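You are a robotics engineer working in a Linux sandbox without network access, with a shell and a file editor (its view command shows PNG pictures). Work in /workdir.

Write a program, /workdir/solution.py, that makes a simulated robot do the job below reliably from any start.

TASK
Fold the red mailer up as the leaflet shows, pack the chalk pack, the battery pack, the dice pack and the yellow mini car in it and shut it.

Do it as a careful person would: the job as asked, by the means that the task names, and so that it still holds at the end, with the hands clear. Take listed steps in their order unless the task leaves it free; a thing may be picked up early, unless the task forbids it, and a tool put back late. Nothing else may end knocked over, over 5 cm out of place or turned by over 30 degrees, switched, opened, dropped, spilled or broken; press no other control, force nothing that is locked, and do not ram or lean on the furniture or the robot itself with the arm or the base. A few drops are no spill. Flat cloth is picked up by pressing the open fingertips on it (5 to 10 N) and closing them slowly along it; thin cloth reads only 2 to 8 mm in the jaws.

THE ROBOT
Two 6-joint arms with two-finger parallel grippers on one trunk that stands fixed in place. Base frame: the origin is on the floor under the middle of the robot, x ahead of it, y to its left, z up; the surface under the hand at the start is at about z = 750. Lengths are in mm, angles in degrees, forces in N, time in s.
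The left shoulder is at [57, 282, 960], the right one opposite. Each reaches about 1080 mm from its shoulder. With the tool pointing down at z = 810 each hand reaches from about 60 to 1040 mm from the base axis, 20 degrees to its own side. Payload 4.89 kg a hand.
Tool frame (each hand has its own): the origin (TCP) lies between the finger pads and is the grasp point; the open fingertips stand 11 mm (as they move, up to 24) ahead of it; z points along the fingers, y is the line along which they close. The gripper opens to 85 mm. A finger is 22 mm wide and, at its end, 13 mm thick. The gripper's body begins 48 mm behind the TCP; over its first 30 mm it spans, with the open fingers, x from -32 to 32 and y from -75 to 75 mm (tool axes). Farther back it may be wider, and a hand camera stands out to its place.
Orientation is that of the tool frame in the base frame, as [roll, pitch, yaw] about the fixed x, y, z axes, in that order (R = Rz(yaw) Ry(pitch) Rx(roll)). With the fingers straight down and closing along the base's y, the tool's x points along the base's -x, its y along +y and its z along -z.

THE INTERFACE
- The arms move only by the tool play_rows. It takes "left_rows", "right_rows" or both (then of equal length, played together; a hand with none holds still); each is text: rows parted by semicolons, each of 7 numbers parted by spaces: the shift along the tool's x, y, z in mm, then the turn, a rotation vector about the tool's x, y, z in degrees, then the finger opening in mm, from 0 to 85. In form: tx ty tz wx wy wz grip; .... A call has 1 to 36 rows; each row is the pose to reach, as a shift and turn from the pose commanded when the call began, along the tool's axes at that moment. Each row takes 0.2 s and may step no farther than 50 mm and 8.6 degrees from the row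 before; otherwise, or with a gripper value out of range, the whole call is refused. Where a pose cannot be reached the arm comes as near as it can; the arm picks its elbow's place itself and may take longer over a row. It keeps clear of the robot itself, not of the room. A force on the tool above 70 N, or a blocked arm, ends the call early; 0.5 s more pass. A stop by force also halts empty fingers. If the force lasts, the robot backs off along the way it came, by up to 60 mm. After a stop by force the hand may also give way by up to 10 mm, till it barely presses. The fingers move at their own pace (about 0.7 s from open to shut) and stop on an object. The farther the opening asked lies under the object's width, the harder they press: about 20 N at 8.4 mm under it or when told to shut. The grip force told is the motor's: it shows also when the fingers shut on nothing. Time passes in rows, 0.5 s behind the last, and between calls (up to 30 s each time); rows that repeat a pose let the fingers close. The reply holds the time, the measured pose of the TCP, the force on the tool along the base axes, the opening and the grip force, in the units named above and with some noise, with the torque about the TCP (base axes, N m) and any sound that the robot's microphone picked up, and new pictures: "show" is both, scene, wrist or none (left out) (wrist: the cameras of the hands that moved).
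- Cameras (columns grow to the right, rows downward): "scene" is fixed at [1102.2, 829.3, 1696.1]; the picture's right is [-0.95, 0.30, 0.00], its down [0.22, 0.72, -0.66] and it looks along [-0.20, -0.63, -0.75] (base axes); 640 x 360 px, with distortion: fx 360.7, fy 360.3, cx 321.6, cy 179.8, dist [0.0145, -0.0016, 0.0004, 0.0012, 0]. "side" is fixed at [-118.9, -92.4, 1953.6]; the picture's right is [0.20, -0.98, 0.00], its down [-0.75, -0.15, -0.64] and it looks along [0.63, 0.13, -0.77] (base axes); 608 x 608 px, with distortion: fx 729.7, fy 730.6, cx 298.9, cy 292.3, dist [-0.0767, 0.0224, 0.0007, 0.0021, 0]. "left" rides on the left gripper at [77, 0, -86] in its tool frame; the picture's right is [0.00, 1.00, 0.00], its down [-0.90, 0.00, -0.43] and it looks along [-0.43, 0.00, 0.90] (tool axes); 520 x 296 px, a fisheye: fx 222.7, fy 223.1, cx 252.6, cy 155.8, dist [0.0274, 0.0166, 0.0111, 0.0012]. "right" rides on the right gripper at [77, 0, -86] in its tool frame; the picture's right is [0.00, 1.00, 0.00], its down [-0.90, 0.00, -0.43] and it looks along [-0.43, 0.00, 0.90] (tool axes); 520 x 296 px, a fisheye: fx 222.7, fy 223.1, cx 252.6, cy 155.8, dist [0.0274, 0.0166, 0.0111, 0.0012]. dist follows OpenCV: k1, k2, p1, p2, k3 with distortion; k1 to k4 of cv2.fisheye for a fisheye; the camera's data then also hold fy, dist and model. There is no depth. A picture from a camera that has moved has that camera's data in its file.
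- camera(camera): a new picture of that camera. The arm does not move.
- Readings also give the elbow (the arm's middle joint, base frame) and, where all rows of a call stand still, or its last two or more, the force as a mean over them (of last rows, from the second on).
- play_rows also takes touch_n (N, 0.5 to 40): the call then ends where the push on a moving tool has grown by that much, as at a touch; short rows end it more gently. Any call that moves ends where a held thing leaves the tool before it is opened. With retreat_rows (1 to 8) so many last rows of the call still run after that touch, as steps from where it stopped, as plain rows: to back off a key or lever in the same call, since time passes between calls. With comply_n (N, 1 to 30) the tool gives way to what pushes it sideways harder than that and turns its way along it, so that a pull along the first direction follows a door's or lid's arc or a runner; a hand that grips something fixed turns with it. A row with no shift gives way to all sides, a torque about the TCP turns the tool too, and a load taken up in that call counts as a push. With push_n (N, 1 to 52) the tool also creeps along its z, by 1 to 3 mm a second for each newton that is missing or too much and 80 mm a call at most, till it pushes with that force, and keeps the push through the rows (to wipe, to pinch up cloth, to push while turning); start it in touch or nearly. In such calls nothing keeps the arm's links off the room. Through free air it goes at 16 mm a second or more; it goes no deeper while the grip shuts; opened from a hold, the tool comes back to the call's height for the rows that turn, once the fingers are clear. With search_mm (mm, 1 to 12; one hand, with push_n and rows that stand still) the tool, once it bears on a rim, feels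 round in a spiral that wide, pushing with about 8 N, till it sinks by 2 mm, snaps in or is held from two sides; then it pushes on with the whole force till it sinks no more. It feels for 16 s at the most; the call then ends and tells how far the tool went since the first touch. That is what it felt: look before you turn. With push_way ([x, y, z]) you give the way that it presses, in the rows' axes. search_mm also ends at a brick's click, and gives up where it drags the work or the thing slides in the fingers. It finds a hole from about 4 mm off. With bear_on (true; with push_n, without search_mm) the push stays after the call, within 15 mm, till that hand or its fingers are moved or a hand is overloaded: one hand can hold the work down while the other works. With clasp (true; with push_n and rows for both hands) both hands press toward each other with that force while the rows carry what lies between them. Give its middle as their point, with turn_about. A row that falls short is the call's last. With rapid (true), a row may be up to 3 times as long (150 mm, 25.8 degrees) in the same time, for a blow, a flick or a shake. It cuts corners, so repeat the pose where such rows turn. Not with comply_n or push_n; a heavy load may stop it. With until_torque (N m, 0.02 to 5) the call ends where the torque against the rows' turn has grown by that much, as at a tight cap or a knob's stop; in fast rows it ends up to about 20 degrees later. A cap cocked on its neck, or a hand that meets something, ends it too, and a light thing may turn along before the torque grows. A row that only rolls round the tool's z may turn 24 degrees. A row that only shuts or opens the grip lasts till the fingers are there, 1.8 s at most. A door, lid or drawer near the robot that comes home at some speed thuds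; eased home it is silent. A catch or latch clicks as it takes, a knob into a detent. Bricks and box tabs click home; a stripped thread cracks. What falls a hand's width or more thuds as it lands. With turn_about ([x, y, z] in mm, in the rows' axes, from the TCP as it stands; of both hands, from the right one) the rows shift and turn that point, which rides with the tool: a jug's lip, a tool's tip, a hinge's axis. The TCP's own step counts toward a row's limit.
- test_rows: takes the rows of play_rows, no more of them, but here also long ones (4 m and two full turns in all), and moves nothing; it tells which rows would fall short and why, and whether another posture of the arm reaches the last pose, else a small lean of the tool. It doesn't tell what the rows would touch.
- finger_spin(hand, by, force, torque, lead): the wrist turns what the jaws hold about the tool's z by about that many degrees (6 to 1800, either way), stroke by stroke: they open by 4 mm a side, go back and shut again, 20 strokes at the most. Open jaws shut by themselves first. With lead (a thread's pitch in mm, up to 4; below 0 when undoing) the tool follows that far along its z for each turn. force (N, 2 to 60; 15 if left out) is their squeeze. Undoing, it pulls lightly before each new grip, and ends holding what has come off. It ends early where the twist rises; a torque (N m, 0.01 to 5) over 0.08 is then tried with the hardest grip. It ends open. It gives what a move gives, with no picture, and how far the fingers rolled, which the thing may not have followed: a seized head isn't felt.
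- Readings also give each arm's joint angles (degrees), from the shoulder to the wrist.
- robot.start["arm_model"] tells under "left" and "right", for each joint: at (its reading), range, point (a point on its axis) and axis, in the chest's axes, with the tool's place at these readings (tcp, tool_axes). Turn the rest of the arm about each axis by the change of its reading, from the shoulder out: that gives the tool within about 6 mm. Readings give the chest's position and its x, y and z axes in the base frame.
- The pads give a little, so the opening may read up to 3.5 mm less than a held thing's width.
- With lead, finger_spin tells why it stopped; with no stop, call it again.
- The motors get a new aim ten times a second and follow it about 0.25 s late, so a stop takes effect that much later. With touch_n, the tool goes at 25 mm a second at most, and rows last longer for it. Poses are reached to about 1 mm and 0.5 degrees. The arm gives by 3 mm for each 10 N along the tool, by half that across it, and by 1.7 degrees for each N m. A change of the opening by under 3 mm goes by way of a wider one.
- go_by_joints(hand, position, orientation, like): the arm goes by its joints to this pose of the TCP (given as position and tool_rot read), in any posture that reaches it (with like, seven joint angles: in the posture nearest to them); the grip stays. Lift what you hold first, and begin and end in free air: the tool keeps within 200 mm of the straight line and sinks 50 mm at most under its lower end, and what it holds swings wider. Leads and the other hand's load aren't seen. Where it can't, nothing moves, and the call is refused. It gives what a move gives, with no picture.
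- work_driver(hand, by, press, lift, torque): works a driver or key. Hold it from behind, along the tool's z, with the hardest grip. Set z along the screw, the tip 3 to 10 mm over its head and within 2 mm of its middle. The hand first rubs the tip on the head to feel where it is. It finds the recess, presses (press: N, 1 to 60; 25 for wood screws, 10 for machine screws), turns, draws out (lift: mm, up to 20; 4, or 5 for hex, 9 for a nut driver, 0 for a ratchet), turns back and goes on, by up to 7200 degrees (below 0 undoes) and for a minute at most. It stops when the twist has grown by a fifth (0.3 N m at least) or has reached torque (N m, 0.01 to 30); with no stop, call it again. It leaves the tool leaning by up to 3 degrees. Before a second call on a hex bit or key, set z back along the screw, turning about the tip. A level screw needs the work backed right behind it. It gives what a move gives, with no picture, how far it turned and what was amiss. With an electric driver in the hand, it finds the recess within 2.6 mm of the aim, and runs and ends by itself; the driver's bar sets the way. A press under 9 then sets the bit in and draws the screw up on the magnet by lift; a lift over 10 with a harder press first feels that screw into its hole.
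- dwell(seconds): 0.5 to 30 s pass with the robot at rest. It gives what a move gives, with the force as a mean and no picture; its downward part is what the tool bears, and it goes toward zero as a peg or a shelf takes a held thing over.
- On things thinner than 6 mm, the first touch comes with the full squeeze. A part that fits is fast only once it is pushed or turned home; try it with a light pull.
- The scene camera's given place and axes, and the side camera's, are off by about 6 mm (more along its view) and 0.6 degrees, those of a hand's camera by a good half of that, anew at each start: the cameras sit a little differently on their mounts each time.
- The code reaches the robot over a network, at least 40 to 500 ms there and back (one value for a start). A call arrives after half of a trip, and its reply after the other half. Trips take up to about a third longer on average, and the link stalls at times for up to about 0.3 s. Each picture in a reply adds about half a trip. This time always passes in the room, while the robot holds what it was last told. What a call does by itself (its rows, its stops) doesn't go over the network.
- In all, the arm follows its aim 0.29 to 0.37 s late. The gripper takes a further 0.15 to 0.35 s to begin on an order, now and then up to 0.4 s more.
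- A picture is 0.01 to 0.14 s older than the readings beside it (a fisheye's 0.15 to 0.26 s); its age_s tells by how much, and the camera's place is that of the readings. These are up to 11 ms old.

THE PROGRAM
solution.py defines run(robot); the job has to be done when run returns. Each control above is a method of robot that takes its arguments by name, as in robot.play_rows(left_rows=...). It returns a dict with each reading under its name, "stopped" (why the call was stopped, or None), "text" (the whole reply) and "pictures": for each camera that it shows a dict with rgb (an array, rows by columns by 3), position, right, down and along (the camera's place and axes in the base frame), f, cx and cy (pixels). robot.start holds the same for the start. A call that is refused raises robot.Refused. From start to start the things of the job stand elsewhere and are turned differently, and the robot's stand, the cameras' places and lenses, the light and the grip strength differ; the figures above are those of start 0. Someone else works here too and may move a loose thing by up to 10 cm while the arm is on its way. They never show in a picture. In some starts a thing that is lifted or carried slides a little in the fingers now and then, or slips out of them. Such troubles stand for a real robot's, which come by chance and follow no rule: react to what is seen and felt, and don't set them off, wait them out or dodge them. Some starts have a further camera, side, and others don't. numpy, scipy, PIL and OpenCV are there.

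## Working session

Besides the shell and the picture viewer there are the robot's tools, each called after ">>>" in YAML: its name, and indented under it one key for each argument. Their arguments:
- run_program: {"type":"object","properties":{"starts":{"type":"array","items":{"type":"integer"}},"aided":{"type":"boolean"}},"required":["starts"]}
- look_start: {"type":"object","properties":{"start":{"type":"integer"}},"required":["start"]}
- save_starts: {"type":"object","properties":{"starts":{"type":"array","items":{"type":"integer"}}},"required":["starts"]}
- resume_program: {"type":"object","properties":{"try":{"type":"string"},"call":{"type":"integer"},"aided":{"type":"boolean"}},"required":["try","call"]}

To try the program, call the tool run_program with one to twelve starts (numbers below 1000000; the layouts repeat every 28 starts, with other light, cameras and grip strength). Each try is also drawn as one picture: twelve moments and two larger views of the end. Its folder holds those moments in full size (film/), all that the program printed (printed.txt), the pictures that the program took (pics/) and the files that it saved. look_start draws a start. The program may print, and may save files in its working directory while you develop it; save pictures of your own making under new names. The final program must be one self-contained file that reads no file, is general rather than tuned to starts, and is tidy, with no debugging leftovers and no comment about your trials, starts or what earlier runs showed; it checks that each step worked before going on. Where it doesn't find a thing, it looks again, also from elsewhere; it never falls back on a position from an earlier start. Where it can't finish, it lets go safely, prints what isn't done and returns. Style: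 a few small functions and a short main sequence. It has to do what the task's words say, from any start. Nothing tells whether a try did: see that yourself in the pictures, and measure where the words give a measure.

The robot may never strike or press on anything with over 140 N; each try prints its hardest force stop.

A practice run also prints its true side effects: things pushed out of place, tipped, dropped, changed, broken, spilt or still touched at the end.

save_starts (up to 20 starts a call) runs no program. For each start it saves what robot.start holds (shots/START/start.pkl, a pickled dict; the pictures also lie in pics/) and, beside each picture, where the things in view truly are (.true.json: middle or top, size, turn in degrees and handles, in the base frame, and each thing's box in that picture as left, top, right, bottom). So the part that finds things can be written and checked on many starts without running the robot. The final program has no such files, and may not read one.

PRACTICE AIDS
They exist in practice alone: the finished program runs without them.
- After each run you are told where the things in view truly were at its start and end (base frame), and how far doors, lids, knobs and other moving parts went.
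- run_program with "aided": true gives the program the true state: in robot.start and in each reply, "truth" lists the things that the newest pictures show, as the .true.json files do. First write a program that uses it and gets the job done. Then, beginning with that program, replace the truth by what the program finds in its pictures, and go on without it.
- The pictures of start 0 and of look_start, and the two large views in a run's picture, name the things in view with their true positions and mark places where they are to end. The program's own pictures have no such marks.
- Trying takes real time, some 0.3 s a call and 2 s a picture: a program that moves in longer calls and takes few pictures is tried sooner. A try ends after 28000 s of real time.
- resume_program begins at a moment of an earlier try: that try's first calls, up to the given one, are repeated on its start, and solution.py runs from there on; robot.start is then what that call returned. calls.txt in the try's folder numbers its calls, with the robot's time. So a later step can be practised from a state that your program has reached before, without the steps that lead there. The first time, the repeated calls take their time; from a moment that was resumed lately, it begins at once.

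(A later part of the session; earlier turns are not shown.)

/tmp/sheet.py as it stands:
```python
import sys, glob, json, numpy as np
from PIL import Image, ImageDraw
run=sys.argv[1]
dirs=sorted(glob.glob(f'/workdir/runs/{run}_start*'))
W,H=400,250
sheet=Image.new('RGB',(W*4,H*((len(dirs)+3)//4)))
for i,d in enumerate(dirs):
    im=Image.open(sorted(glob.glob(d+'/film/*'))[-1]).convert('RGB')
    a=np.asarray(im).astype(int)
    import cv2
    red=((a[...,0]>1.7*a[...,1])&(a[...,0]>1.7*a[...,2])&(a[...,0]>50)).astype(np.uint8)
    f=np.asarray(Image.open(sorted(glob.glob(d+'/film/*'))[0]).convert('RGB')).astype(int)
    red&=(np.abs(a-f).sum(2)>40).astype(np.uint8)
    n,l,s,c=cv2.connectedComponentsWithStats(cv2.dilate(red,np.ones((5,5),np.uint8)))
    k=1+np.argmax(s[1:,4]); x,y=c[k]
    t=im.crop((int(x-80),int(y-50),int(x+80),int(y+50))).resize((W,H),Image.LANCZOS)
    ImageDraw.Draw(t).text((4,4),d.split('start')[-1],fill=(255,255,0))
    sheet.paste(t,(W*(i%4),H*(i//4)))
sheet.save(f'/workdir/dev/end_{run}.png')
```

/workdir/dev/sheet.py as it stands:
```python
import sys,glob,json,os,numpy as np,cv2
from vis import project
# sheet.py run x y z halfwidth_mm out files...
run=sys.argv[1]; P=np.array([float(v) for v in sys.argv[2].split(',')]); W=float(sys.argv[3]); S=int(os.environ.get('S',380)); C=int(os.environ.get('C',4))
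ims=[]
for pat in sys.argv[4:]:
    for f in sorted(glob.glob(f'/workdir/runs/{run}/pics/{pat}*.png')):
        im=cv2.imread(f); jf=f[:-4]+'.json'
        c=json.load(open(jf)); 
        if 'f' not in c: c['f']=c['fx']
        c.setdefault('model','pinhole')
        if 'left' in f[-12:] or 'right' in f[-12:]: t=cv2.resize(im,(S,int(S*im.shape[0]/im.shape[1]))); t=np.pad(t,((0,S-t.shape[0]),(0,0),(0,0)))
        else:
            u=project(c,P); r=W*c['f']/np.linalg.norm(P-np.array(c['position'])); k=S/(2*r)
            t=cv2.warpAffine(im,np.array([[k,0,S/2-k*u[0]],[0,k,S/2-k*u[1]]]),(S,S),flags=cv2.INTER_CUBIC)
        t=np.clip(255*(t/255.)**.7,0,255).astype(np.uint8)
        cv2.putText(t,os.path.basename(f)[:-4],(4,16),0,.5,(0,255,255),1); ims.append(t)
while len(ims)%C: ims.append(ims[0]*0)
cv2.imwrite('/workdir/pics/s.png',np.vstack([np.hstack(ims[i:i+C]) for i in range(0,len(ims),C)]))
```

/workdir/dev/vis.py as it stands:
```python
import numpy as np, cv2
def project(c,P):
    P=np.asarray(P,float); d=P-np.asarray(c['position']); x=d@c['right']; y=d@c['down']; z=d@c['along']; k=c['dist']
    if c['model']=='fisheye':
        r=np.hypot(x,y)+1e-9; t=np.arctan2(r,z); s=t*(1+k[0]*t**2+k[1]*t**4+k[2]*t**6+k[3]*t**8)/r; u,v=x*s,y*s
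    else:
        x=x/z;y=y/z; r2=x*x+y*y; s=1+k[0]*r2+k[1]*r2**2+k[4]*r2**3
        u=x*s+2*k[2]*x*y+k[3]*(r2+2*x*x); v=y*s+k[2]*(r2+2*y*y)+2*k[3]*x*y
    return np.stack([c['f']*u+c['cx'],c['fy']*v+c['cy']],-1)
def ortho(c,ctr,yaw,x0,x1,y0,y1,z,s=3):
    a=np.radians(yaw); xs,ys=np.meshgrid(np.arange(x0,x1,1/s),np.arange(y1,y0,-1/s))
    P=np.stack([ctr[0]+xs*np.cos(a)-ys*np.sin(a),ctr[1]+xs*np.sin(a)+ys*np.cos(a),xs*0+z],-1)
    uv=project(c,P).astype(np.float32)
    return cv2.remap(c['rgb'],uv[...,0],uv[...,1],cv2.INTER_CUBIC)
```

>>> run_program:
  starts: [324,325,326,327,338,347,348,350]
  aided: false

```text
start 324: the program ran to its end; ended at 1513 s after 824 calls; force stops 0; side effects: none; picture: runs/066_start324/film.png
truly, at the start (base frame, mm): red mailer middle [670.0, 102.0, 752.0], turned -140.0 degrees; chalk pack middle [560.0, -202.0, 767.0], turned -148.0 degrees; red mailer inside top [673.0, 99.0, 753.0], turned -140.0 degrees; battery pack middle [600.0, -259.0, 767.0], turned -142.0 degrees; dice pack middle [640.0, -316.0, 768.0], turned -135.0 degrees; yellow mini car middle [519.0, -145.0, 769.0], turned -151.0 degrees; goods board middle [580.0, -231.0, 754.0], turned -145.0 degrees; red mailer front wall middle [615.0, 168.0, 752.0], turned to 0.0 degrees (shut 90.0, open 0.0); red mailer left front ear middle [712.0, 247.0, 752.0], turned to -0.0 degrees (shut 90.0, open 0.0); red mailer right front ear middle [520.0, 87.0, 752.0], turned to -0.0 degrees (shut 90.0, open 0.0); red mailer left outer wall middle [772.0, 188.0, 752.0], turned to -0.0 degrees (shut 90.0, open 0.0); red mailer right outer wall middle [568.0, 17.0, 752.0], turned to -0.0 degrees (shut 90.0, open 0.0); red mailer back wall middle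 [726.0, 36.0, 752.0], turned to -0.0 degrees (shut 90.0, open 0.0); red mailer left wall top middle [797.0, 209.0, 752.0], turned to 0.0 degrees (shut 90.0, open 0.0); red mailer right wall top middle [543.0, -4.0, 752.0], turned to 0.0 degrees (shut 90.0, open 0.0); red mailer left back ear middle [820.0, 118.0, 752.0], turned to 0.0 degrees (shut 90.0, open 0.0)
truly, at the end (base frame, mm): red mailer middle [661.0, 47.0, 751.0], turned 45.0 degrees; chalk pack middle [618.0, 7.0, 761.0], turned -45.0 degrees; red mailer inside top [659.0, 50.0, 753.0], turned 45.0 degrees; battery pack middle [642.0, 29.0, 761.0], turned -45.0 degrees; dice pack middle [658.0, 49.0, 762.0], turned -45.0 degrees; yellow mini car middle [687.0, 79.0, 763.0], turned -45.0 degrees; red mailer left wall top middle [590.0, -23.0, 810.0], turned to 90.7 degrees (shut 90.0, open 0.0); red mailer left lid wing middle [598.0, -15.0, 787.0], turned to 97.5 degrees (shut 90.0, open 0.0); red mailer left outer wall middle [588.0, -26.0, 781.0], turned to 89.5 degrees (shut 90.0, open 0.0); red mailer left inner wall middle [593.0, -21.0, 781.0], turned to 88.6 degrees (shut 90.0, open 0.0); red mailer left back ear middle [569.0, -1.0, 779.0], turned to 89.5 degrees (shut 90.0, open 0.0); red mailer left front ear middle [613.0, -46.0, 780.0], turned to 89.5 degrees (shut 90.0, open 0.0); red mailer lid middle [661.0, 48.0, 808.0], turned to 91.1 degrees (shut 90.0, open 0.0); red mailer back wall middle [622.0, 87.0, 781.0], turned to 91.3 degrees (shut 90.0, open 0.0); red mailer front wall middle [702.0, 7.0, 781.0], turned to 89.0 degrees (shut 90.0, open 0.0); red mailer tuck flap middle [699.0, 9.0, 780.0], turned to 88.5 degrees (shut 90.0, open 0.0)
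truly, parts that move: red mailer front wall turns from 90 (shut) to 0 (open) degrees: 0 at the start, 0 to 158.3 on the way, 89 at the end; red mailer left front ear turns from 90 (shut) to 0 (open) degrees: -0 at the start, -69.8 to 155.1 on the way, 89.5 at the end; red mailer right front ear turns from 90 (shut) to 0 (open) degrees: -0 at the start, -69.8 to 159.9 on the way, 89.5 at the end; red mailer left outer wall turns from 90 (shut) to 0 (open) degrees: -0 at the start, -0.1 to 90.5 on the way, 89.5 at the end; red mailer right outer wall turns from 90 (shut) to 0 (open) degrees: -0 at the start, -0.1 to 90.5 on the way, 89.5 at the end; red mailer back wall turns from 90 (shut) to 0 (open) degrees: -0 at the start, -0 to 157.7 on the way, 91.3 at the end; red mailer left wall top turns from 90 (shut) to 0 (open) degrees: 0 at the start, -0.1 to 97.7 on the way, 90.7 at the end; red mailer right wall top turns from 90 (shut) to 0 (open) degrees: 0 at the start, 0 to 97.9 on the way, 91.1 at the end
The mailer is folded, packed and shut.

start 325: the program ran to its end; ended at 1267 s after 743 calls; force stops 0; side effects: none; picture: runs/066_start325/film.png
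truly, at the start (base frame, mm): red mailer middle [673.0, 151.0, 751.0], turned -114.0 degrees; chalk pack middle [555.0, -198.0, 767.0], turned -158.0 degrees; red mailer inside top [676.0, 150.0, 753.0], turned -114.0 degrees; battery pack middle [585.0, -261.0, 767.0], turned -151.0 degrees; dice pack middle [616.0, -324.0, 768.0], turned -145.0 degrees; yellow mini car middle [525.0, -135.0, 769.0], turned -160.0 degrees; goods board middle [570.0, -230.0, 754.0], turned -154.0 degrees; red mailer right front ear middle [544.0, 72.0, 751.0], turned to -0.0 degrees (shut 90.0, open 0.0); red mailer front wall middle [594.0, 186.0, 751.0], turned to 0.0 degrees (shut 90.0, open 0.0); red mailer right outer wall middle [618.0, 30.0, 751.0], turned to -0.0 degrees (shut 90.0, open 0.0); red mailer right wall top middle [605.0, 0.0, 751.0], turned to 0.0 degrees (shut 90.0, open 0.0); red mailer right inner wall middle [592.0, -30.0, 751.0], turned to 0.0 degrees (shut 90.0, open 0.0); red mailer right back ear middle [699.0, 3.0, 751.0], turned to 0.0 degrees (shut 90.0, open 0.0); red mailer back wall middle [751.0, 116.0, 751.0], turned to -0.0 degrees (shut 90.0, open 0.0); red mailer left front ear middle [646.0, 300.0, 751.0], turned to -0.0 degrees (shut 90.0, open 0.0); red mailer left outer wall middle [727.0, 273.0, 751.0], turned to -0.0 degrees (shut 90.0, open 0.0)
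truly, at the end (base frame, mm): red mailer middle [586.0, 111.0, 751.0], turned -102.0 degrees; chalk pack middle [604.0, 172.0, 761.0], turned 168.0 degrees; red mailer inside top [590.0, 110.0, 753.0], turned -102.0 degrees; battery pack middle [597.0, 141.0, 761.0], turned 168.0 degrees; dice pack middle [593.0, 116.0, 762.0], turned 168.0 degrees; yellow mini car middle [583.0, 70.0, 763.0], turned 168.0 degrees; red mailer right wall top middle [566.0, 13.0, 810.0], turned to 90.5 degrees (shut 90.0, open 0.0); red mailer left wall top middle [607.0, 209.0, 810.0], turned to 91.7 degrees (shut 90.0, open 0.0); red mailer right lid wing middle [568.0, 23.0, 787.0], turned to 96.6 degrees (shut 90.0, open 0.0); red mailer right front ear middle [534.0, 20.0, 780.0], turned to 89.5 degrees (shut 90.0, open 0.0); red mailer right outer wall middle [565.0, 10.0, 781.0], turned to 89.5 degrees (shut 90.0, open 0.0); red mailer right inner wall middle [567.0, 17.0, 781.0], turned to 88.8 degrees (shut 90.0, open 0.0); red mailer lid middle [587.0, 111.0, 808.0], turned to 91.2 degrees (shut 90.0, open 0.0); red mailer left front ear middle [575.0, 216.0, 780.0], turned to 89.5 degrees (shut 90.0, open 0.0); red mailer right back ear middle [596.0, 7.0, 779.0], turned to 89.5 degrees (shut 90.0, open 0.0); red mailer front wall middle [530.0, 123.0, 781.0], turned to 89.1 degrees (shut 90.0, open 0.0)
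truly, parts that move: red mailer right front ear turns from 90 (shut) to 0 (open) degrees: -0 at the start, -70.1 to 154.9 on the way, 89.5 at the end; red mailer front wall turns from 90 (shut) to 0 (open) degrees: 0 at the start, 0 to 158.4 on the way, 89.1 at the end; red mailer right outer wall turns from 90 (shut) to 0 (open) degrees: -0 at the start, -0 to 90.5 on the way, 89.5 at the end; red mailer right wall top turns from 90 (shut) to 0 (open) degrees: 0 at the start, -0.2 to 98.7 on the way, 90.5 at the end; red mailer right inner wall turns from 90 (shut) to 0 (open) degrees: 0 at the start, -0.2 to 109.3 on the way, 88.8 at the end; red mailer right back ear turns from 90 (shut) to 0 (open) degrees: 0 at the start, -69.4 to 147.6 on the way, 89.5 at the end; red mailer back wall turns from 90 (shut) to 0 (open) degrees: -0 at the start, -0 to 158.1 on the way, 91.2 at the end; red mailer left front ear turns from 90 (shut) to 0 (open) degrees: -0 at the start, -70.1 to 153.7 on the way, 89.5 at the end
The mailer is folded, packed and shut.

start 326: the program ran to its end; ended at 1478 s after 778 calls; force stops 0; side effects: none; picture: runs/066_start326/film.png
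truly, at the start (base frame, mm): red mailer middle [703.0, 134.0, 751.0], turned -102.0 degrees; chalk pack middle [485.0, -102.0, 767.0], turned 97.0 degrees; red mailer inside top [707.0, 133.0, 753.0], turned -102.0 degrees; battery pack middle [416.0, -114.0, 767.0], turned 103.0 degrees; dice pack middle [347.0, -126.0, 768.0], turned 109.0 degrees; yellow mini car middle [554.0, -90.0, 769.0], turned 94.0 degrees; red mailer front wall middle [619.0, 152.0, 751.0], turned to 0.0 degrees (shut 90.0, open 0.0); red mailer left front ear middle [646.0, 274.0, 751.0], turned to -0.0 degrees (shut 90.0, open 0.0); red mailer left outer wall middle [731.0, 264.0, 751.0], turned to -0.0 degrees (shut 90.0, open 0.0); goods board middle [450.0, -108.0, 754.0], turned 100.0 degrees; red mailer left wall top middle [738.0, 296.0, 751.0], turned to 0.0 degrees (shut 90.0, open 0.0); red mailer left inner wall middle [745.0, 327.0, 751.0], turned to 0.0 degrees (shut 90.0, open 0.0); red mailer right front ear middle [594.0, 30.0, 751.0], turned to -0.0 degrees (shut 90.0, open 0.0); red mailer left back ear middle [812.0, 238.0, 751.0], turned to 0.0 degrees (shut 90.0, open 0.0); red mailer back wall middle [787.0, 116.0, 751.0], turned to -0.0 degrees (shut 90.0, open 0.0); red mailer right outer wall middle [675.0, 4.0, 751.0], turned to -0.0 degrees (shut 90.0, open 0.0)
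truly, at the end (base frame, mm): red mailer middle [637.0, 150.0, 751.0], turned -74.0 degrees; chalk pack middle [622.0, 210.0, 761.0], turned -164.0 degrees; red mailer inside top [640.0, 151.0, 753.0], turned -74.0 degrees; battery pack middle [632.0, 180.0, 761.0], turned -164.0 degrees; dice pack middle [638.0, 155.0, 762.0], turned -164.0 degrees; yellow mini car middle [653.0, 112.0, 763.0], turned -164.0 degrees; red mailer left wall top middle [609.0, 246.0, 810.0], turned to 91.4 degrees (shut 90.0, open 0.0); red mailer right wall top middle [664.0, 53.0, 810.0], turned to 91.1 degrees (shut 90.0, open 0.0); red mailer left front ear middle [578.0, 237.0, 780.0], turned to 89.5 degrees (shut 90.0, open 0.0); red mailer left lid wing middle [613.0, 236.0, 787.0], turned to 97.0 degrees (shut 90.0, open 0.0); red mailer right front ear middle [633.0, 45.0, 780.0], turned to 89.5 degrees (shut 90.0, open 0.0); red mailer left outer wall middle [608.0, 249.0, 781.0], turned to 89.5 degrees (shut 90.0, open 0.0); red mailer left inner wall middle [610.0, 243.0, 781.0], turned to 87.9 degrees (shut 90.0, open 0.0); red mailer lid middle [637.0, 150.0, 808.0], turned to 91.2 degrees (shut 90.0, open 0.0); red mailer right lid wing middle [661.0, 65.0, 787.0], turned to 99.5 degrees (shut 90.0, open 0.0); red mailer right outer wall middle [665.0, 50.0, 781.0], turned to 89.5 degrees (shut 90.0, open 0.0)
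truly, parts that move: red mailer front wall turns from 90 (shut) to 0 (open) degrees: 0 at the start, 0 to 158.2 on the way, 89.1 at the end; red mailer left front ear turns from 90 (shut) to 0 (open) degrees: -0 at the start, -69.6 to 155.6 on the way, 89.5 at the end; red mailer left outer wall turns from 90 (shut) to 0 (open) degrees: -0 at the start, -0 to 90.5 on the way, 89.5 at the end; red mailer left wall top turns from 90 (shut) to 0 (open) degrees: 0 at the start, -0.1 to 95 on the way, 91.4 at the end; red mailer left inner wall turns from 90 (shut) to 0 (open) degrees: 0 at the start, -0.1 to 108.8 on the way, 87.9 at the end; red mailer right front ear turns from 90 (shut) to 0 (open) degrees: -0 at the start, -69.6 to 154.7 on the way, 89.5 at the end; red mailer left back ear turns from 90 (shut) to 0 (open) degrees: 0 at the start, -63.3 to 146.7 on the way, 89.4 at the end; red mailer back wall turns from 90 (shut) to 0 (open) degrees: -0 at the start, -0 to 156.3 on the way, 91.3 at the end
The mailer is folded, packed and shut.

start 327: the program ran to its end; ended at 1393 s after 784 calls; force stops 0; side effects: none; picture: runs/066_start327/film.png
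truly, at the start (base frame, mm): red mailer middle [685.0, 70.0, 751.0], turned -166.0 degrees; chalk pack middle [514.0, -242.0, 767.0], turned 52.0 degrees; red mailer inside top [686.0, 66.0, 753.0], turned -166.0 degrees; battery pack middle [456.0, -202.0, 767.0], turned 58.0 degrees; dice pack middle [399.0, -161.0, 768.0], turned 64.0 degrees; yellow mini car middle [571.0, -282.0, 769.0], turned 49.0 degrees; goods board middle [485.0, -222.0, 754.0], turned 55.0 degrees; red mailer right front ear middle [544.0, 123.0, 751.0], turned to -0.0 degrees (shut 90.0, open 0.0); red mailer right outer wall middle [556.0, 39.0, 751.0], turned to -0.0 degrees (shut 90.0, open 0.0); red mailer right wall top middle [524.0, 31.0, 751.0], turned to 0.0 degrees (shut 90.0, open 0.0); red mailer right inner wall middle [493.0, 24.0, 751.0], turned to 0.0 degrees (shut 90.0, open 0.0); red mailer front wall middle [665.0, 154.0, 751.0], turned to 0.0 degrees (shut 90.0, open 0.0); red mailer right back ear middle [584.0, -41.0, 751.0], turned to 0.0 degrees (shut 90.0, open 0.0); red mailer back wall middle [706.0, -13.0, 751.0], turned to -0.0 degrees (shut 90.0, open 0.0); red mailer right lid wing middle [615.0, -123.0, 751.0], turned to 0.0 degrees (shut 90.0, open 0.0); red mailer left front ear middle [787.0, 182.0, 751.0], turned to -0.0 degrees (shut 90.0, open 0.0)
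truly, at the end (base frame, mm): red mailer middle [659.0, 79.0, 751.0], turned -70.0 degrees; chalk pack middle [639.0, 138.0, 761.0], turned 20.0 degrees; red mailer inside top [663.0, 80.0, 753.0], turned -70.0 degrees; battery pack middle [651.0, 108.0, 761.0], turned 20.0 degrees; dice pack middle [661.0, 85.0, 762.0], turned 20.0 degrees; yellow mini car middle [680.0, 42.0, 763.0], turned 20.0 degrees; red mailer left wall top middle [625.0, 173.0, 810.0], turned to 91.9 degrees (shut 90.0, open 0.0); red mailer right wall top middle [694.0, -15.0, 810.0], turned to 93.8 degrees (shut 90.0, open 0.0); red mailer left front ear middle [595.0, 162.0, 780.0], turned to 89.5 degrees (shut 90.0, open 0.0); red mailer left lid wing middle [629.0, 163.0, 787.0], turned to 97.0 degrees (shut 90.0, open 0.0); red mailer lid middle [659.0, 79.0, 808.0], turned to 91.1 degrees (shut 90.0, open 0.0); red mailer left outer wall middle [623.0, 176.0, 781.0], turned to 89.5 degrees (shut 90.0, open 0.0); red mailer left inner wall middle [626.0, 169.0, 781.0], turned to 87.4 degrees (shut 90.0, open 0.0); red mailer right front ear middle [664.0, -26.0, 780.0], turned to 89.5 degrees (shut 90.0, open 0.0); red mailer front wall middle [606.0, 59.0, 781.0], turned to 89.1 degrees (shut 90.0, open 0.0); red mailer right lid wing middle [690.0, -5.0, 787.0], turned to 96.5 degrees (shut 90.0, open 0.0)
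truly, parts that move: red mailer right front ear turns from 90 (shut) to 0 (open) degrees: -0 at the start, -70.5 to 157.6 on the way, 89.5 at the end; red mailer right outer wall turns from 90 (shut) to 0 (open) degrees: -0 at the start, -0 to 90.5 on the way, 89.6 at the end; red mailer right wall top turns from 90 (shut) to 0 (open) degrees: 0 at the start, -0.2 to 97.6 on the way, 93.8 at the end; red mailer right inner wall turns from 90 (shut) to 0 (open) degrees: 0 at the start, -0.2 to 109.7 on the way, 85.4 at the end; red mailer front wall turns from 90 (shut) to 0 (open) degrees: 0 at the start, 0 to 158.5 on the way, 89.1 at the end; red mailer right back ear turns from 90 (shut) to 0 (open) degrees: 0 at the start, -57.7 to 145 on the way, 89.5 at the end; red mailer back wall turns from 90 (shut) to 0 (open) degrees: -0 at the start, -0 to 154.5 on the way, 91.3 at the end; red mailer right lid wing turns from 90 (shut) to 0 (open) degrees: 0 at the start, 0 to 161.3 on the way, 96.5 at the end
The mailer is folded, packed and shut.

start 338: the program ran to its end; ended at 2233 s after 966 calls; force stops 1, the hardest at 70 N; side effects: none; picture: runs/066_start338/film.png
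truly, at the start (base frame, mm): red mailer middle [325.0, 569.0, 751.0], turned -87.0 degrees; chalk pack middle [409.0, 147.0, 767.0], turned -56.0 degrees; red mailer inside top [329.0, 569.0, 753.0], turned -87.0 degrees; battery pack middle [465.0, 189.0, 767.0], turned -50.0 degrees; dice pack middle [521.0, 232.0, 768.0], turned -43.0 degrees; yellow mini car middle [354.0, 104.0, 769.0], turned -59.0 degrees; goods board middle [437.0, 168.0, 754.0], turned -53.0 degrees; red mailer right lid wing middle [503.0, 465.0, 751.0], turned to 0.0 degrees (shut 90.0, open 0.0); red mailer lid middle [495.0, 579.0, 751.0], turned to -0.0 degrees (shut 90.0, open 0.0); red mailer back wall middle [411.0, 574.0, 751.0], turned to -0.0 degrees (shut 90.0, open 0.0); red mailer right back ear middle [417.0, 449.0, 751.0], turned to 0.0 degrees (shut 90.0, open 0.0); red mailer tuck flap middle [576.0, 584.0, 751.0], turned to -0.0 degrees (shut 90.0, open 0.0); red mailer right outer wall middle [333.0, 436.0, 751.0], turned to -0.0 degrees (shut 90.0, open 0.0); red mailer left lid wing middle [489.0, 692.0, 751.0], turned to 0.0 degrees (shut 90.0, open 0.0); red mailer right wall top middle [335.0, 403.0, 751.0], turned to 0.0 degrees (shut 90.0, open 0.0); red mailer left back ear middle [402.0, 698.0, 751.0], turned to 0.0 degrees (shut 90.0, open 0.0)
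truly, at the end (base frame, mm): red mailer middle [540.0, 511.0, 751.0], turned -70.0 degrees; chalk pack middle [524.0, 567.0, 761.0], turned 20.0 degrees; red mailer inside top [544.0, 512.0, 753.0], turned -70.0 degrees; battery pack middle [535.0, 537.0, 761.0], turned 20.0 degrees; dice pack middle [543.0, 513.0, 762.0], turned 20.0 degrees; yellow mini car middle [562.0, 476.0, 763.0], turned 20.0 degrees; red mailer right wall top middle [575.0, 417.0, 810.0], turned to 93.0 degrees (shut 90.0, open 0.0); red mailer left wall top middle [505.0, 605.0, 811.0], turned to 88.7 degrees (shut 90.0, open 0.0); red mailer right front ear middle [545.0, 406.0, 780.0], turned to 89.5 degrees (shut 90.0, open 0.0); red mailer right lid wing middle [572.0, 428.0, 787.0], turned to 99.8 degrees (shut 90.0, open 0.0); red mailer lid middle [541.0, 511.0, 808.0], turned to 91.2 degrees (shut 90.0, open 0.0); red mailer right outer wall middle [577.0, 414.0, 781.0], turned to 89.5 degrees (shut 90.0, open 0.0); red mailer right inner wall middle [574.0, 420.0, 781.0], turned to 86.3 degrees (shut 90.0, open 0.0); red mailer front wall middle [487.0, 491.0, 781.0], turned to 89.1 degrees (shut 90.0, open 0.0); red mailer tuck flap middle [490.0, 492.0, 780.0], turned to 88.4 degrees (shut 90.0, open 0.0); red mailer left front ear middle [475.0, 593.0, 780.0], turned to 89.5 degrees (shut 90.0, open 0.0)
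truly, parts that move: red mailer right lid wing turns from 90 (shut) to 0 (open) degrees: 0 at the start, 0 to 166.6 on the way, 99.8 at the end; red mailer lid turns from 90 (shut) to 0 (open) degrees: -0 at the start, -36.8 to 91.2 on the way, 91.2 at the end; red mailer back wall turns from 90 (shut) to 0 (open) degrees: -0 at the start, -0.1 to 159.6 on the way, 91.2 at the end; red mailer right back ear turns from 90 (shut) to 0 (open) degrees: 0 at the start, -42.2 to 149.1 on the way, 89.5 at the end; red mailer tuck flap turns from 90 (shut) to 0 (open) degrees: -0 at the start, -0.8 to 111.9 on the way, 88.4 at the end; red mailer right outer wall turns from 90 (shut) to 0 (open) degrees: -0 at the start, -0 to 90.5 on the way, 89.5 at the end; red mailer left lid wing turns from 90 (shut) to 0 (open) degrees: 0 at the start, 0 to 165.8 on the way, 97.2 at the end; red mailer right wall top turns from 90 (shut) to 0 (open) degrees: 0 at the start, -0.1 to 98.3 on the way, 93 at the end
roll the right side wall: the right arm was stopped: stopped in row 2 (right hand): the force on the tool passed its limit at 70 N (the readings are from after the stop); the commanded pose is now the measured one
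The mailer is folded, packed and shut.

start 347: the program ran to its end; ended at 2052 s after 929 calls; force stops 0; side effects: none; picture: runs/066_start347/film.png
truly, at the start (base frame, mm): red mailer middle [354.0, 506.0, 751.0], turned -97.0 degrees; chalk pack middle [452.0, 175.0, 767.0], turned 82.0 degrees; red mailer inside top [358.0, 506.0, 753.0], turned -97.0 degrees; battery pack middle [382.0, 181.0, 767.0], turned 89.0 degrees; dice pack middle [312.0, 186.0, 768.0], turned 95.0 degrees; yellow mini car middle [522.0, 170.0, 769.0], turned 80.0 degrees; red mailer lid middle [523.0, 485.0, 751.0], turned to -0.0 degrees (shut 90.0, open 0.0); red mailer back wall middle [439.0, 496.0, 751.0], turned to -0.0 degrees (shut 90.0, open 0.0); red mailer left lid wing middle [537.0, 598.0, 751.0], turned to 0.0 degrees (shut 90.0, open 0.0); red mailer left back ear middle [453.0, 620.0, 751.0], turned to 0.0 degrees (shut 90.0, open 0.0); goods board middle [417.0, 178.0, 754.0], turned 86.0 degrees; red mailer tuck flap middle [603.0, 475.0, 751.0], turned to -0.0 degrees (shut 90.0, open 0.0); red mailer right lid wing middle [510.0, 372.0, 751.0], turned to 0.0 degrees (shut 90.0, open 0.0); red mailer right back ear middle [422.0, 372.0, 751.0], turned to 0.0 degrees (shut 90.0, open 0.0); red mailer left outer wall middle [370.0, 638.0, 751.0], turned to -0.0 degrees (shut 90.0, open 0.0); red mailer left wall top middle [374.0, 671.0, 751.0], turned to 0.0 degrees (shut 90.0, open 0.0)
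truly, at the end (base frame, mm): red mailer middle [370.0, 383.0, 751.0], turned -30.0 degrees; chalk pack middle [321.0, 414.0, 761.0], turned 60.0 degrees; red mailer inside top [372.0, 386.0, 753.0], turned -30.0 degrees; battery pack middle [349.0, 400.0, 761.0], turned 60.0 degrees; dice pack middle [371.0, 387.0, 762.0], turned 60.0 degrees; yellow mini car middle [410.0, 368.0, 763.0], turned 60.0 degrees; red mailer left wall top middle [283.0, 434.0, 811.0], turned to 89.4 degrees (shut 90.0, open 0.0); red mailer left front ear middle [267.0, 406.0, 780.0], turned to 89.5 degrees (shut 90.0, open 0.0); red mailer left lid wing middle [293.0, 429.0, 787.0], turned to 97.8 degrees (shut 90.0, open 0.0); red mailer front wall middle [341.0, 334.0, 781.0], turned to 89.1 degrees (shut 90.0, open 0.0); red mailer right wall top middle [456.0, 332.0, 811.0], turned to 88.6 degrees (shut 90.0, open 0.0); red mailer left outer wall middle [281.0, 435.0, 781.0], turned to 89.5 degrees (shut 90.0, open 0.0); red mailer left inner wall middle [287.0, 432.0, 782.0], turned to 89.9 degrees (shut 90.0, open 0.0); red mailer tuck flap middle [343.0, 336.0, 780.0], turned to 88.2 degrees (shut 90.0, open 0.0); red mailer lid middle [370.0, 383.0, 808.0], turned to 91.4 degrees (shut 90.0, open 0.0); red mailer right front ear middle [440.0, 305.0, 780.0], turned to 89.5 degrees (shut 90.0, open 0.0)
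truly, parts that move: red mailer lid turns from 90 (shut) to 0 (open) degrees: -0 at the start, -36.9 to 91.4 on the way, 91.4 at the end; red mailer back wall turns from 90 (shut) to 0 (open) degrees: -0 at the start, -0 to 159.5 on the way, 91 at the end; red mailer left lid wing turns from 90 (shut) to 0 (open) degrees: 0 at the start, 0 to 163.2 on the way, 97.8 at the end; red mailer left back ear turns from 90 (shut) to 0 (open) degrees: 0 at the start, -73.8 to 149.2 on the way, 89.5 at the end; red mailer tuck flap turns from 90 (shut) to 0 (open) degrees: -0 at the start, -0.9 to 110.9 on the way, 88.2 at the end; red mailer right lid wing turns from 90 (shut) to 0 (open) degrees: 0 at the start, 0 to 166.1 on the way, 99.5 at the end; red mailer right back ear turns from 90 (shut) to 0 (open) degrees: 0 at the start, -42.1 to 145.7 on the way, 89.5 at the end; red mailer left outer wall turns from 90 (shut) to 0 (open) degrees: -0 at the start, -0.1 to 90.4 on the way, 89.5 at the end
fold the left lid wing: the right hand fell short
The mailer is folded, packed and shut.

start 348: the program ran to its end; ended at 1865 s after 877 calls; force stops 0; side effects: none; picture: runs/066_start348/film.png
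truly, at the start (base frame, mm): red mailer middle [431.0, 515.0, 751.0], turned 48.0 degrees; chalk pack middle [564.0, 241.0, 767.0], turned -167.0 degrees; red mailer inside top [428.0, 518.0, 753.0], turned 48.0 degrees; battery pack middle [584.0, 174.0, 767.0], turned -160.0 degrees; dice pack middle [604.0, 107.0, 768.0], turned -154.0 degrees; yellow mini car middle [544.0, 308.0, 769.0], turned -170.0 degrees; red mailer back wall middle [366.0, 572.0, 751.0], turned to -0.0 degrees (shut 90.0, open 0.0); red mailer left back ear middle [284.0, 478.0, 751.0], turned to 0.0 degrees (shut 90.0, open 0.0); red mailer left outer wall middle [342.0, 416.0, 751.0], turned to -0.0 degrees (shut 90.0, open 0.0); red mailer left wall top middle [320.0, 391.0, 751.0], turned to 0.0 degrees (shut 90.0, open 0.0); red mailer lid middle [304.0, 629.0, 751.0], turned to -0.0 degrees (shut 90.0, open 0.0); red mailer left lid wing middle [227.0, 545.0, 751.0], turned to 0.0 degrees (shut 90.0, open 0.0); red mailer front wall middle [494.0, 458.0, 751.0], turned to 0.0 degrees (shut 90.0, open 0.0); red mailer left inner wall middle [298.0, 367.0, 751.0], turned to 0.0 degrees (shut 90.0, open 0.0); red mailer left front ear middle [410.0, 365.0, 751.0], turned to -0.0 degrees (shut 90.0, open 0.0); red mailer right back ear middle [451.0, 664.0, 751.0], turned to 0.0 degrees (shut 90.0, open 0.0)
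truly, at the end (base frame, mm): red mailer middle [377.0, 255.0, 751.0], turned 109.0 degrees; chalk pack middle [391.0, 198.0, 761.0], turned 19.0 degrees; red mailer inside top [373.0, 254.0, 753.0], turned 109.0 degrees; battery pack middle [382.0, 229.0, 761.0], turned 19.0 degrees; dice pack middle [377.0, 254.0, 762.0], turned 19.0 degrees; yellow mini car middle [360.0, 290.0, 763.0], turned 19.0 degrees; red mailer left wall top middle [410.0, 160.0, 810.0], turned to 91.4 degrees (shut 90.0, open 0.0); red mailer left back ear middle [381.0, 150.0, 779.0], turned to 89.5 degrees (shut 90.0, open 0.0); red mailer left lid wing middle [406.0, 171.0, 787.0], turned to 97.9 degrees (shut 90.0, open 0.0); red mailer left outer wall middle [411.0, 157.0, 781.0], turned to 89.5 degrees (shut 90.0, open 0.0); red mailer left inner wall middle [409.0, 164.0, 781.0], turned to 87.9 degrees (shut 90.0, open 0.0); red mailer back wall middle [324.0, 236.0, 781.0], turned to 91.3 degrees (shut 90.0, open 0.0); red mailer lid middle [376.0, 255.0, 808.0], turned to 91.1 degrees (shut 90.0, open 0.0); red mailer right wall top middle [343.0, 349.0, 810.0], turned to 92.0 degrees (shut 90.0, open 0.0); red mailer right back ear middle [314.0, 339.0, 779.0], turned to 89.5 degrees (shut 90.0, open 0.0); red mailer left front ear middle [440.0, 171.0, 780.0], turned to 89.5 degrees (shut 90.0, open 0.0)
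truly, parts that move: red mailer back wall turns from 90 (shut) to 0 (open) degrees: -0 at the start, -0 to 159.8 on the way, 91.3 at the end; red mailer left back ear turns from 90 (shut) to 0 (open) degrees: 0 at the start, -74.7 to 146.7 on the way, 89.5 at the end; red mailer left outer wall turns from 90 (shut) to 0 (open) degrees: -0 at the start, -0 to 90.4 on the way, 89.5 at the end; red mailer left wall top turns from 90 (shut) to 0 (open) degrees: 0 at the start, -0.1 to 94.6 on the way, 91.4 at the end; red mailer lid turns from 90 (shut) to 0 (open) degrees: -0 at the start, -38.4 to 91.1 on the way, 91.1 at the end; red mailer left lid wing turns from 90 (shut) to 0 (open) degrees: 0 at the start, -0.3 to 163.6 on the way, 97.9 at the end; red mailer front wall turns from 90 (shut) to 0 (open) degrees: 0 at the start, 0 to 158.6 on the way, 89.1 at the end; red mailer left inner wall turns from 90 (shut) to 0 (open) degrees: 0 at the start, 0 to 107.5 on the way, 87.9 at the end
The mailer is folded, packed and shut.

start 350: the program ran to its end; ended at 2074 s after 1105 calls; force stops 0; side effects: none; picture: runs/066_start350/film.png
truly, at the start (base frame, mm): red mailer middle [340.0, 437.0, 751.0], turned -83.0 degrees; chalk pack middle [597.0, 168.0, 767.0], turned 71.0 degrees; red mailer inside top [344.0, 437.0, 753.0], turned -83.0 degrees; battery pack middle [530.0, 187.0, 767.0], turned 78.0 degrees; dice pack middle [463.0, 205.0, 768.0], turned 84.0 degrees; yellow mini car middle [665.0, 149.0, 769.0], turned 69.0 degrees; red mailer left lid wing middle [496.0, 571.0, 751.0], turned to 0.0 degrees (shut 90.0, open 0.0); red mailer left back ear middle [408.0, 571.0, 751.0], turned to 0.0 degrees (shut 90.0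, open 0.0); red mailer lid middle [509.0, 458.0, 751.0], turned to -0.0 degrees (shut 90.0, open 0.0); red mailer tuck flap middle [589.0, 468.0, 751.0], turned to -0.0 degrees (shut 90.0, open 0.0); red mailer back wall middle [425.0, 448.0, 751.0], turned to -0.0 degrees (shut 90.0, open 0.0); red mailer left outer wall middle [323.0, 569.0, 751.0], turned to -0.0 degrees (shut 90.0, open 0.0); red mailer left wall top middle [319.0, 601.0, 751.0], turned to 0.0 degrees (shut 90.0, open 0.0); red mailer left inner wall middle [315.0, 633.0, 751.0], turned to 0.0 degrees (shut 90.0, open 0.0); goods board middle [564.0, 177.0, 754.0], turned 75.0 degrees; red mailer right lid wing middle [524.0, 345.0, 751.0], turned to 0.0 degrees (shut 90.0, open 0.0)
truly, at the end (base frame, mm): red mailer middle [518.0, 538.0, 751.0], turned -81.0 degrees; chalk pack middle [510.0, 601.0, 761.0], turned 10.0 degrees; red mailer inside top [522.0, 539.0, 753.0], turned -81.0 degrees; battery pack middle [516.0, 569.0, 761.0], turned 9.0 degrees; dice pack middle [518.0, 543.0, 762.0], turned -171.0 degrees; yellow mini car middle [528.0, 499.0, 763.0], turned -172.0 degrees; red mailer right wall top middle [534.0, 439.0, 810.0], turned to 93.1 degrees (shut 90.0, open 0.0); red mailer right lid wing middle [533.0, 450.0, 787.0], turned to 96.8 degrees (shut 90.0, open 0.0); red mailer right front ear middle [503.0, 434.0, 780.0], turned to 89.5 degrees (shut 90.0, open 0.0); red mailer right outer wall middle [535.0, 436.0, 781.0], turned to 89.5 degrees (shut 90.0, open 0.0); red mailer right inner wall middle [534.0, 443.0, 781.0], turned to 86.2 degrees (shut 90.0, open 0.0); red mailer lid middle [518.0, 538.0, 808.0], turned to 91.2 degrees (shut 90.0, open 0.0); red mailer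 right back ear middle [565.0, 444.0, 779.0], turned to 89.5 degrees (shut 90.0, open 0.0); red mailer left wall top middle [502.0, 637.0, 811.0], turned to 90.2 degrees (shut 90.0, open 0.0); red mailer front wall middle [462.0, 529.0, 781.0], turned to 89.0 degrees (shut 90.0, open 0.0); red mailer tuck flap middle [465.0, 529.0, 780.0], turned to 88.4 degrees (shut 90.0, open 0.0)
truly, parts that move: red mailer left lid wing turns from 90 (shut) to 0 (open) degrees: 0 at the start, -0.2 to 161.8 on the way, 96.8 at the end; red mailer left back ear turns from 90 (shut) to 0 (open) degrees: 0 at the start, -75.6 to 149.4 on the way, 89.5 at the end; red mailer lid turns from 90 (shut) to 0 (open) degrees: -0 at the start, -37.4 to 91.2 on the way, 91.2 at the end; red mailer tuck flap turns from 90 (shut) to 0 (open) degrees: -0 at the start, -0.9 to 110.4 on the way, 88.4 at the end; red mailer back wall turns from 90 (shut) to 0 (open) degrees: -0 at the start, -0 to 160.1 on the way, 91.3 at the end; red mailer left outer wall turns from 90 (shut) to 0 (open) degrees: -0 at the start, -0.1 to 90.4 on the way, 89.5 at the end; red mailer left wall top turns from 90 (shut) to 0 (open) degrees: 0 at the start, -0.1 to 92 on the way, 90.2 at the end; red mailer left inner wall turns from 90 (shut) to 0 (open) degrees: 0 at the start, -0.1 to 109.1 on the way, 89.1 at the end
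raise the front wall: the mailer has moved
pack the battery pack: the battery pack has slipped out
pack the yellow mini car: the yellow mini car has slipped out
The mailer is folded, packed and shut.
```

```bash
cd /workdir
python /tmp/sheet.py 066; cmp solution.py runs/066_start350/solution.py && cmp solution.py runs/064_start300/solution.py && echo same
```

```text
same
```

View /workdir/dev/end_066.png

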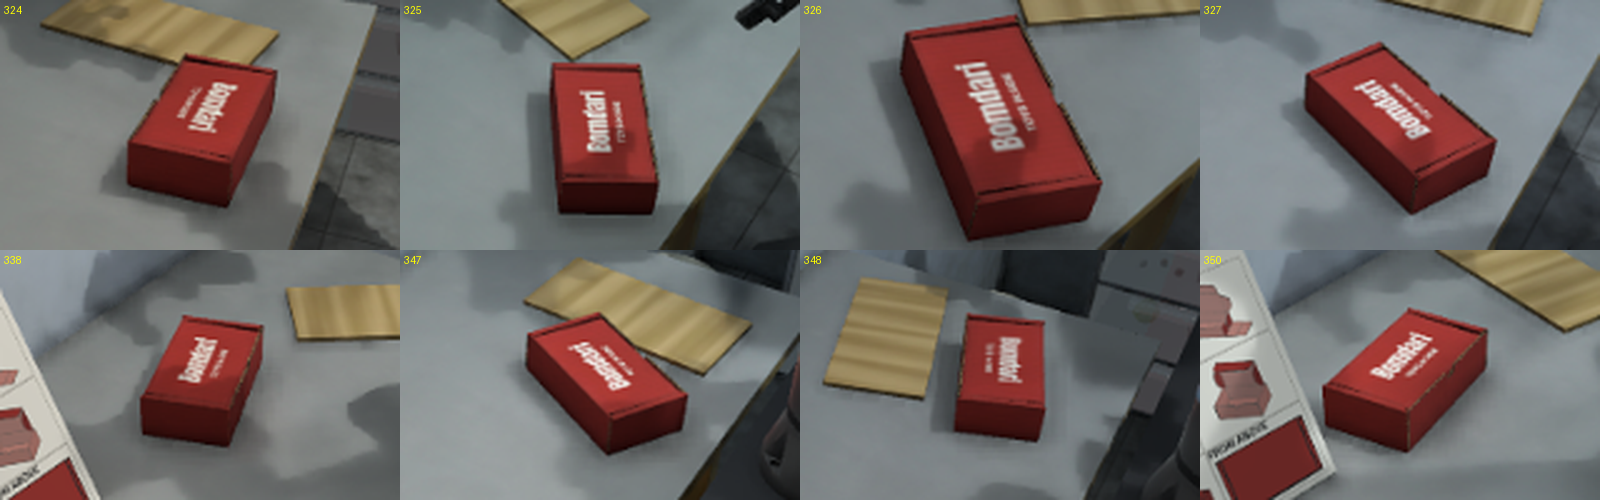

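View /workdir/runs/066_start350/film.png

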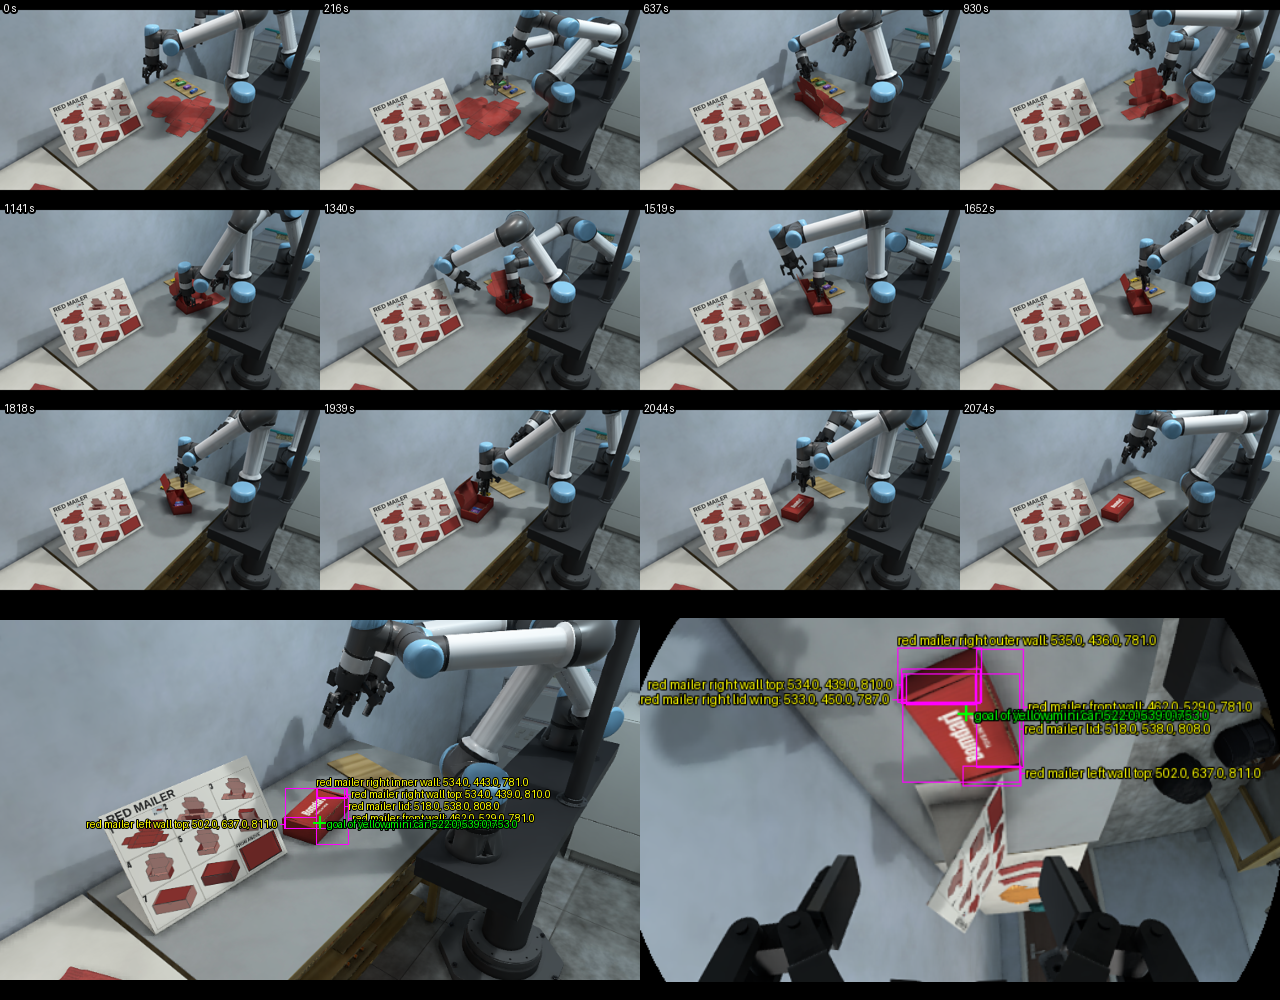

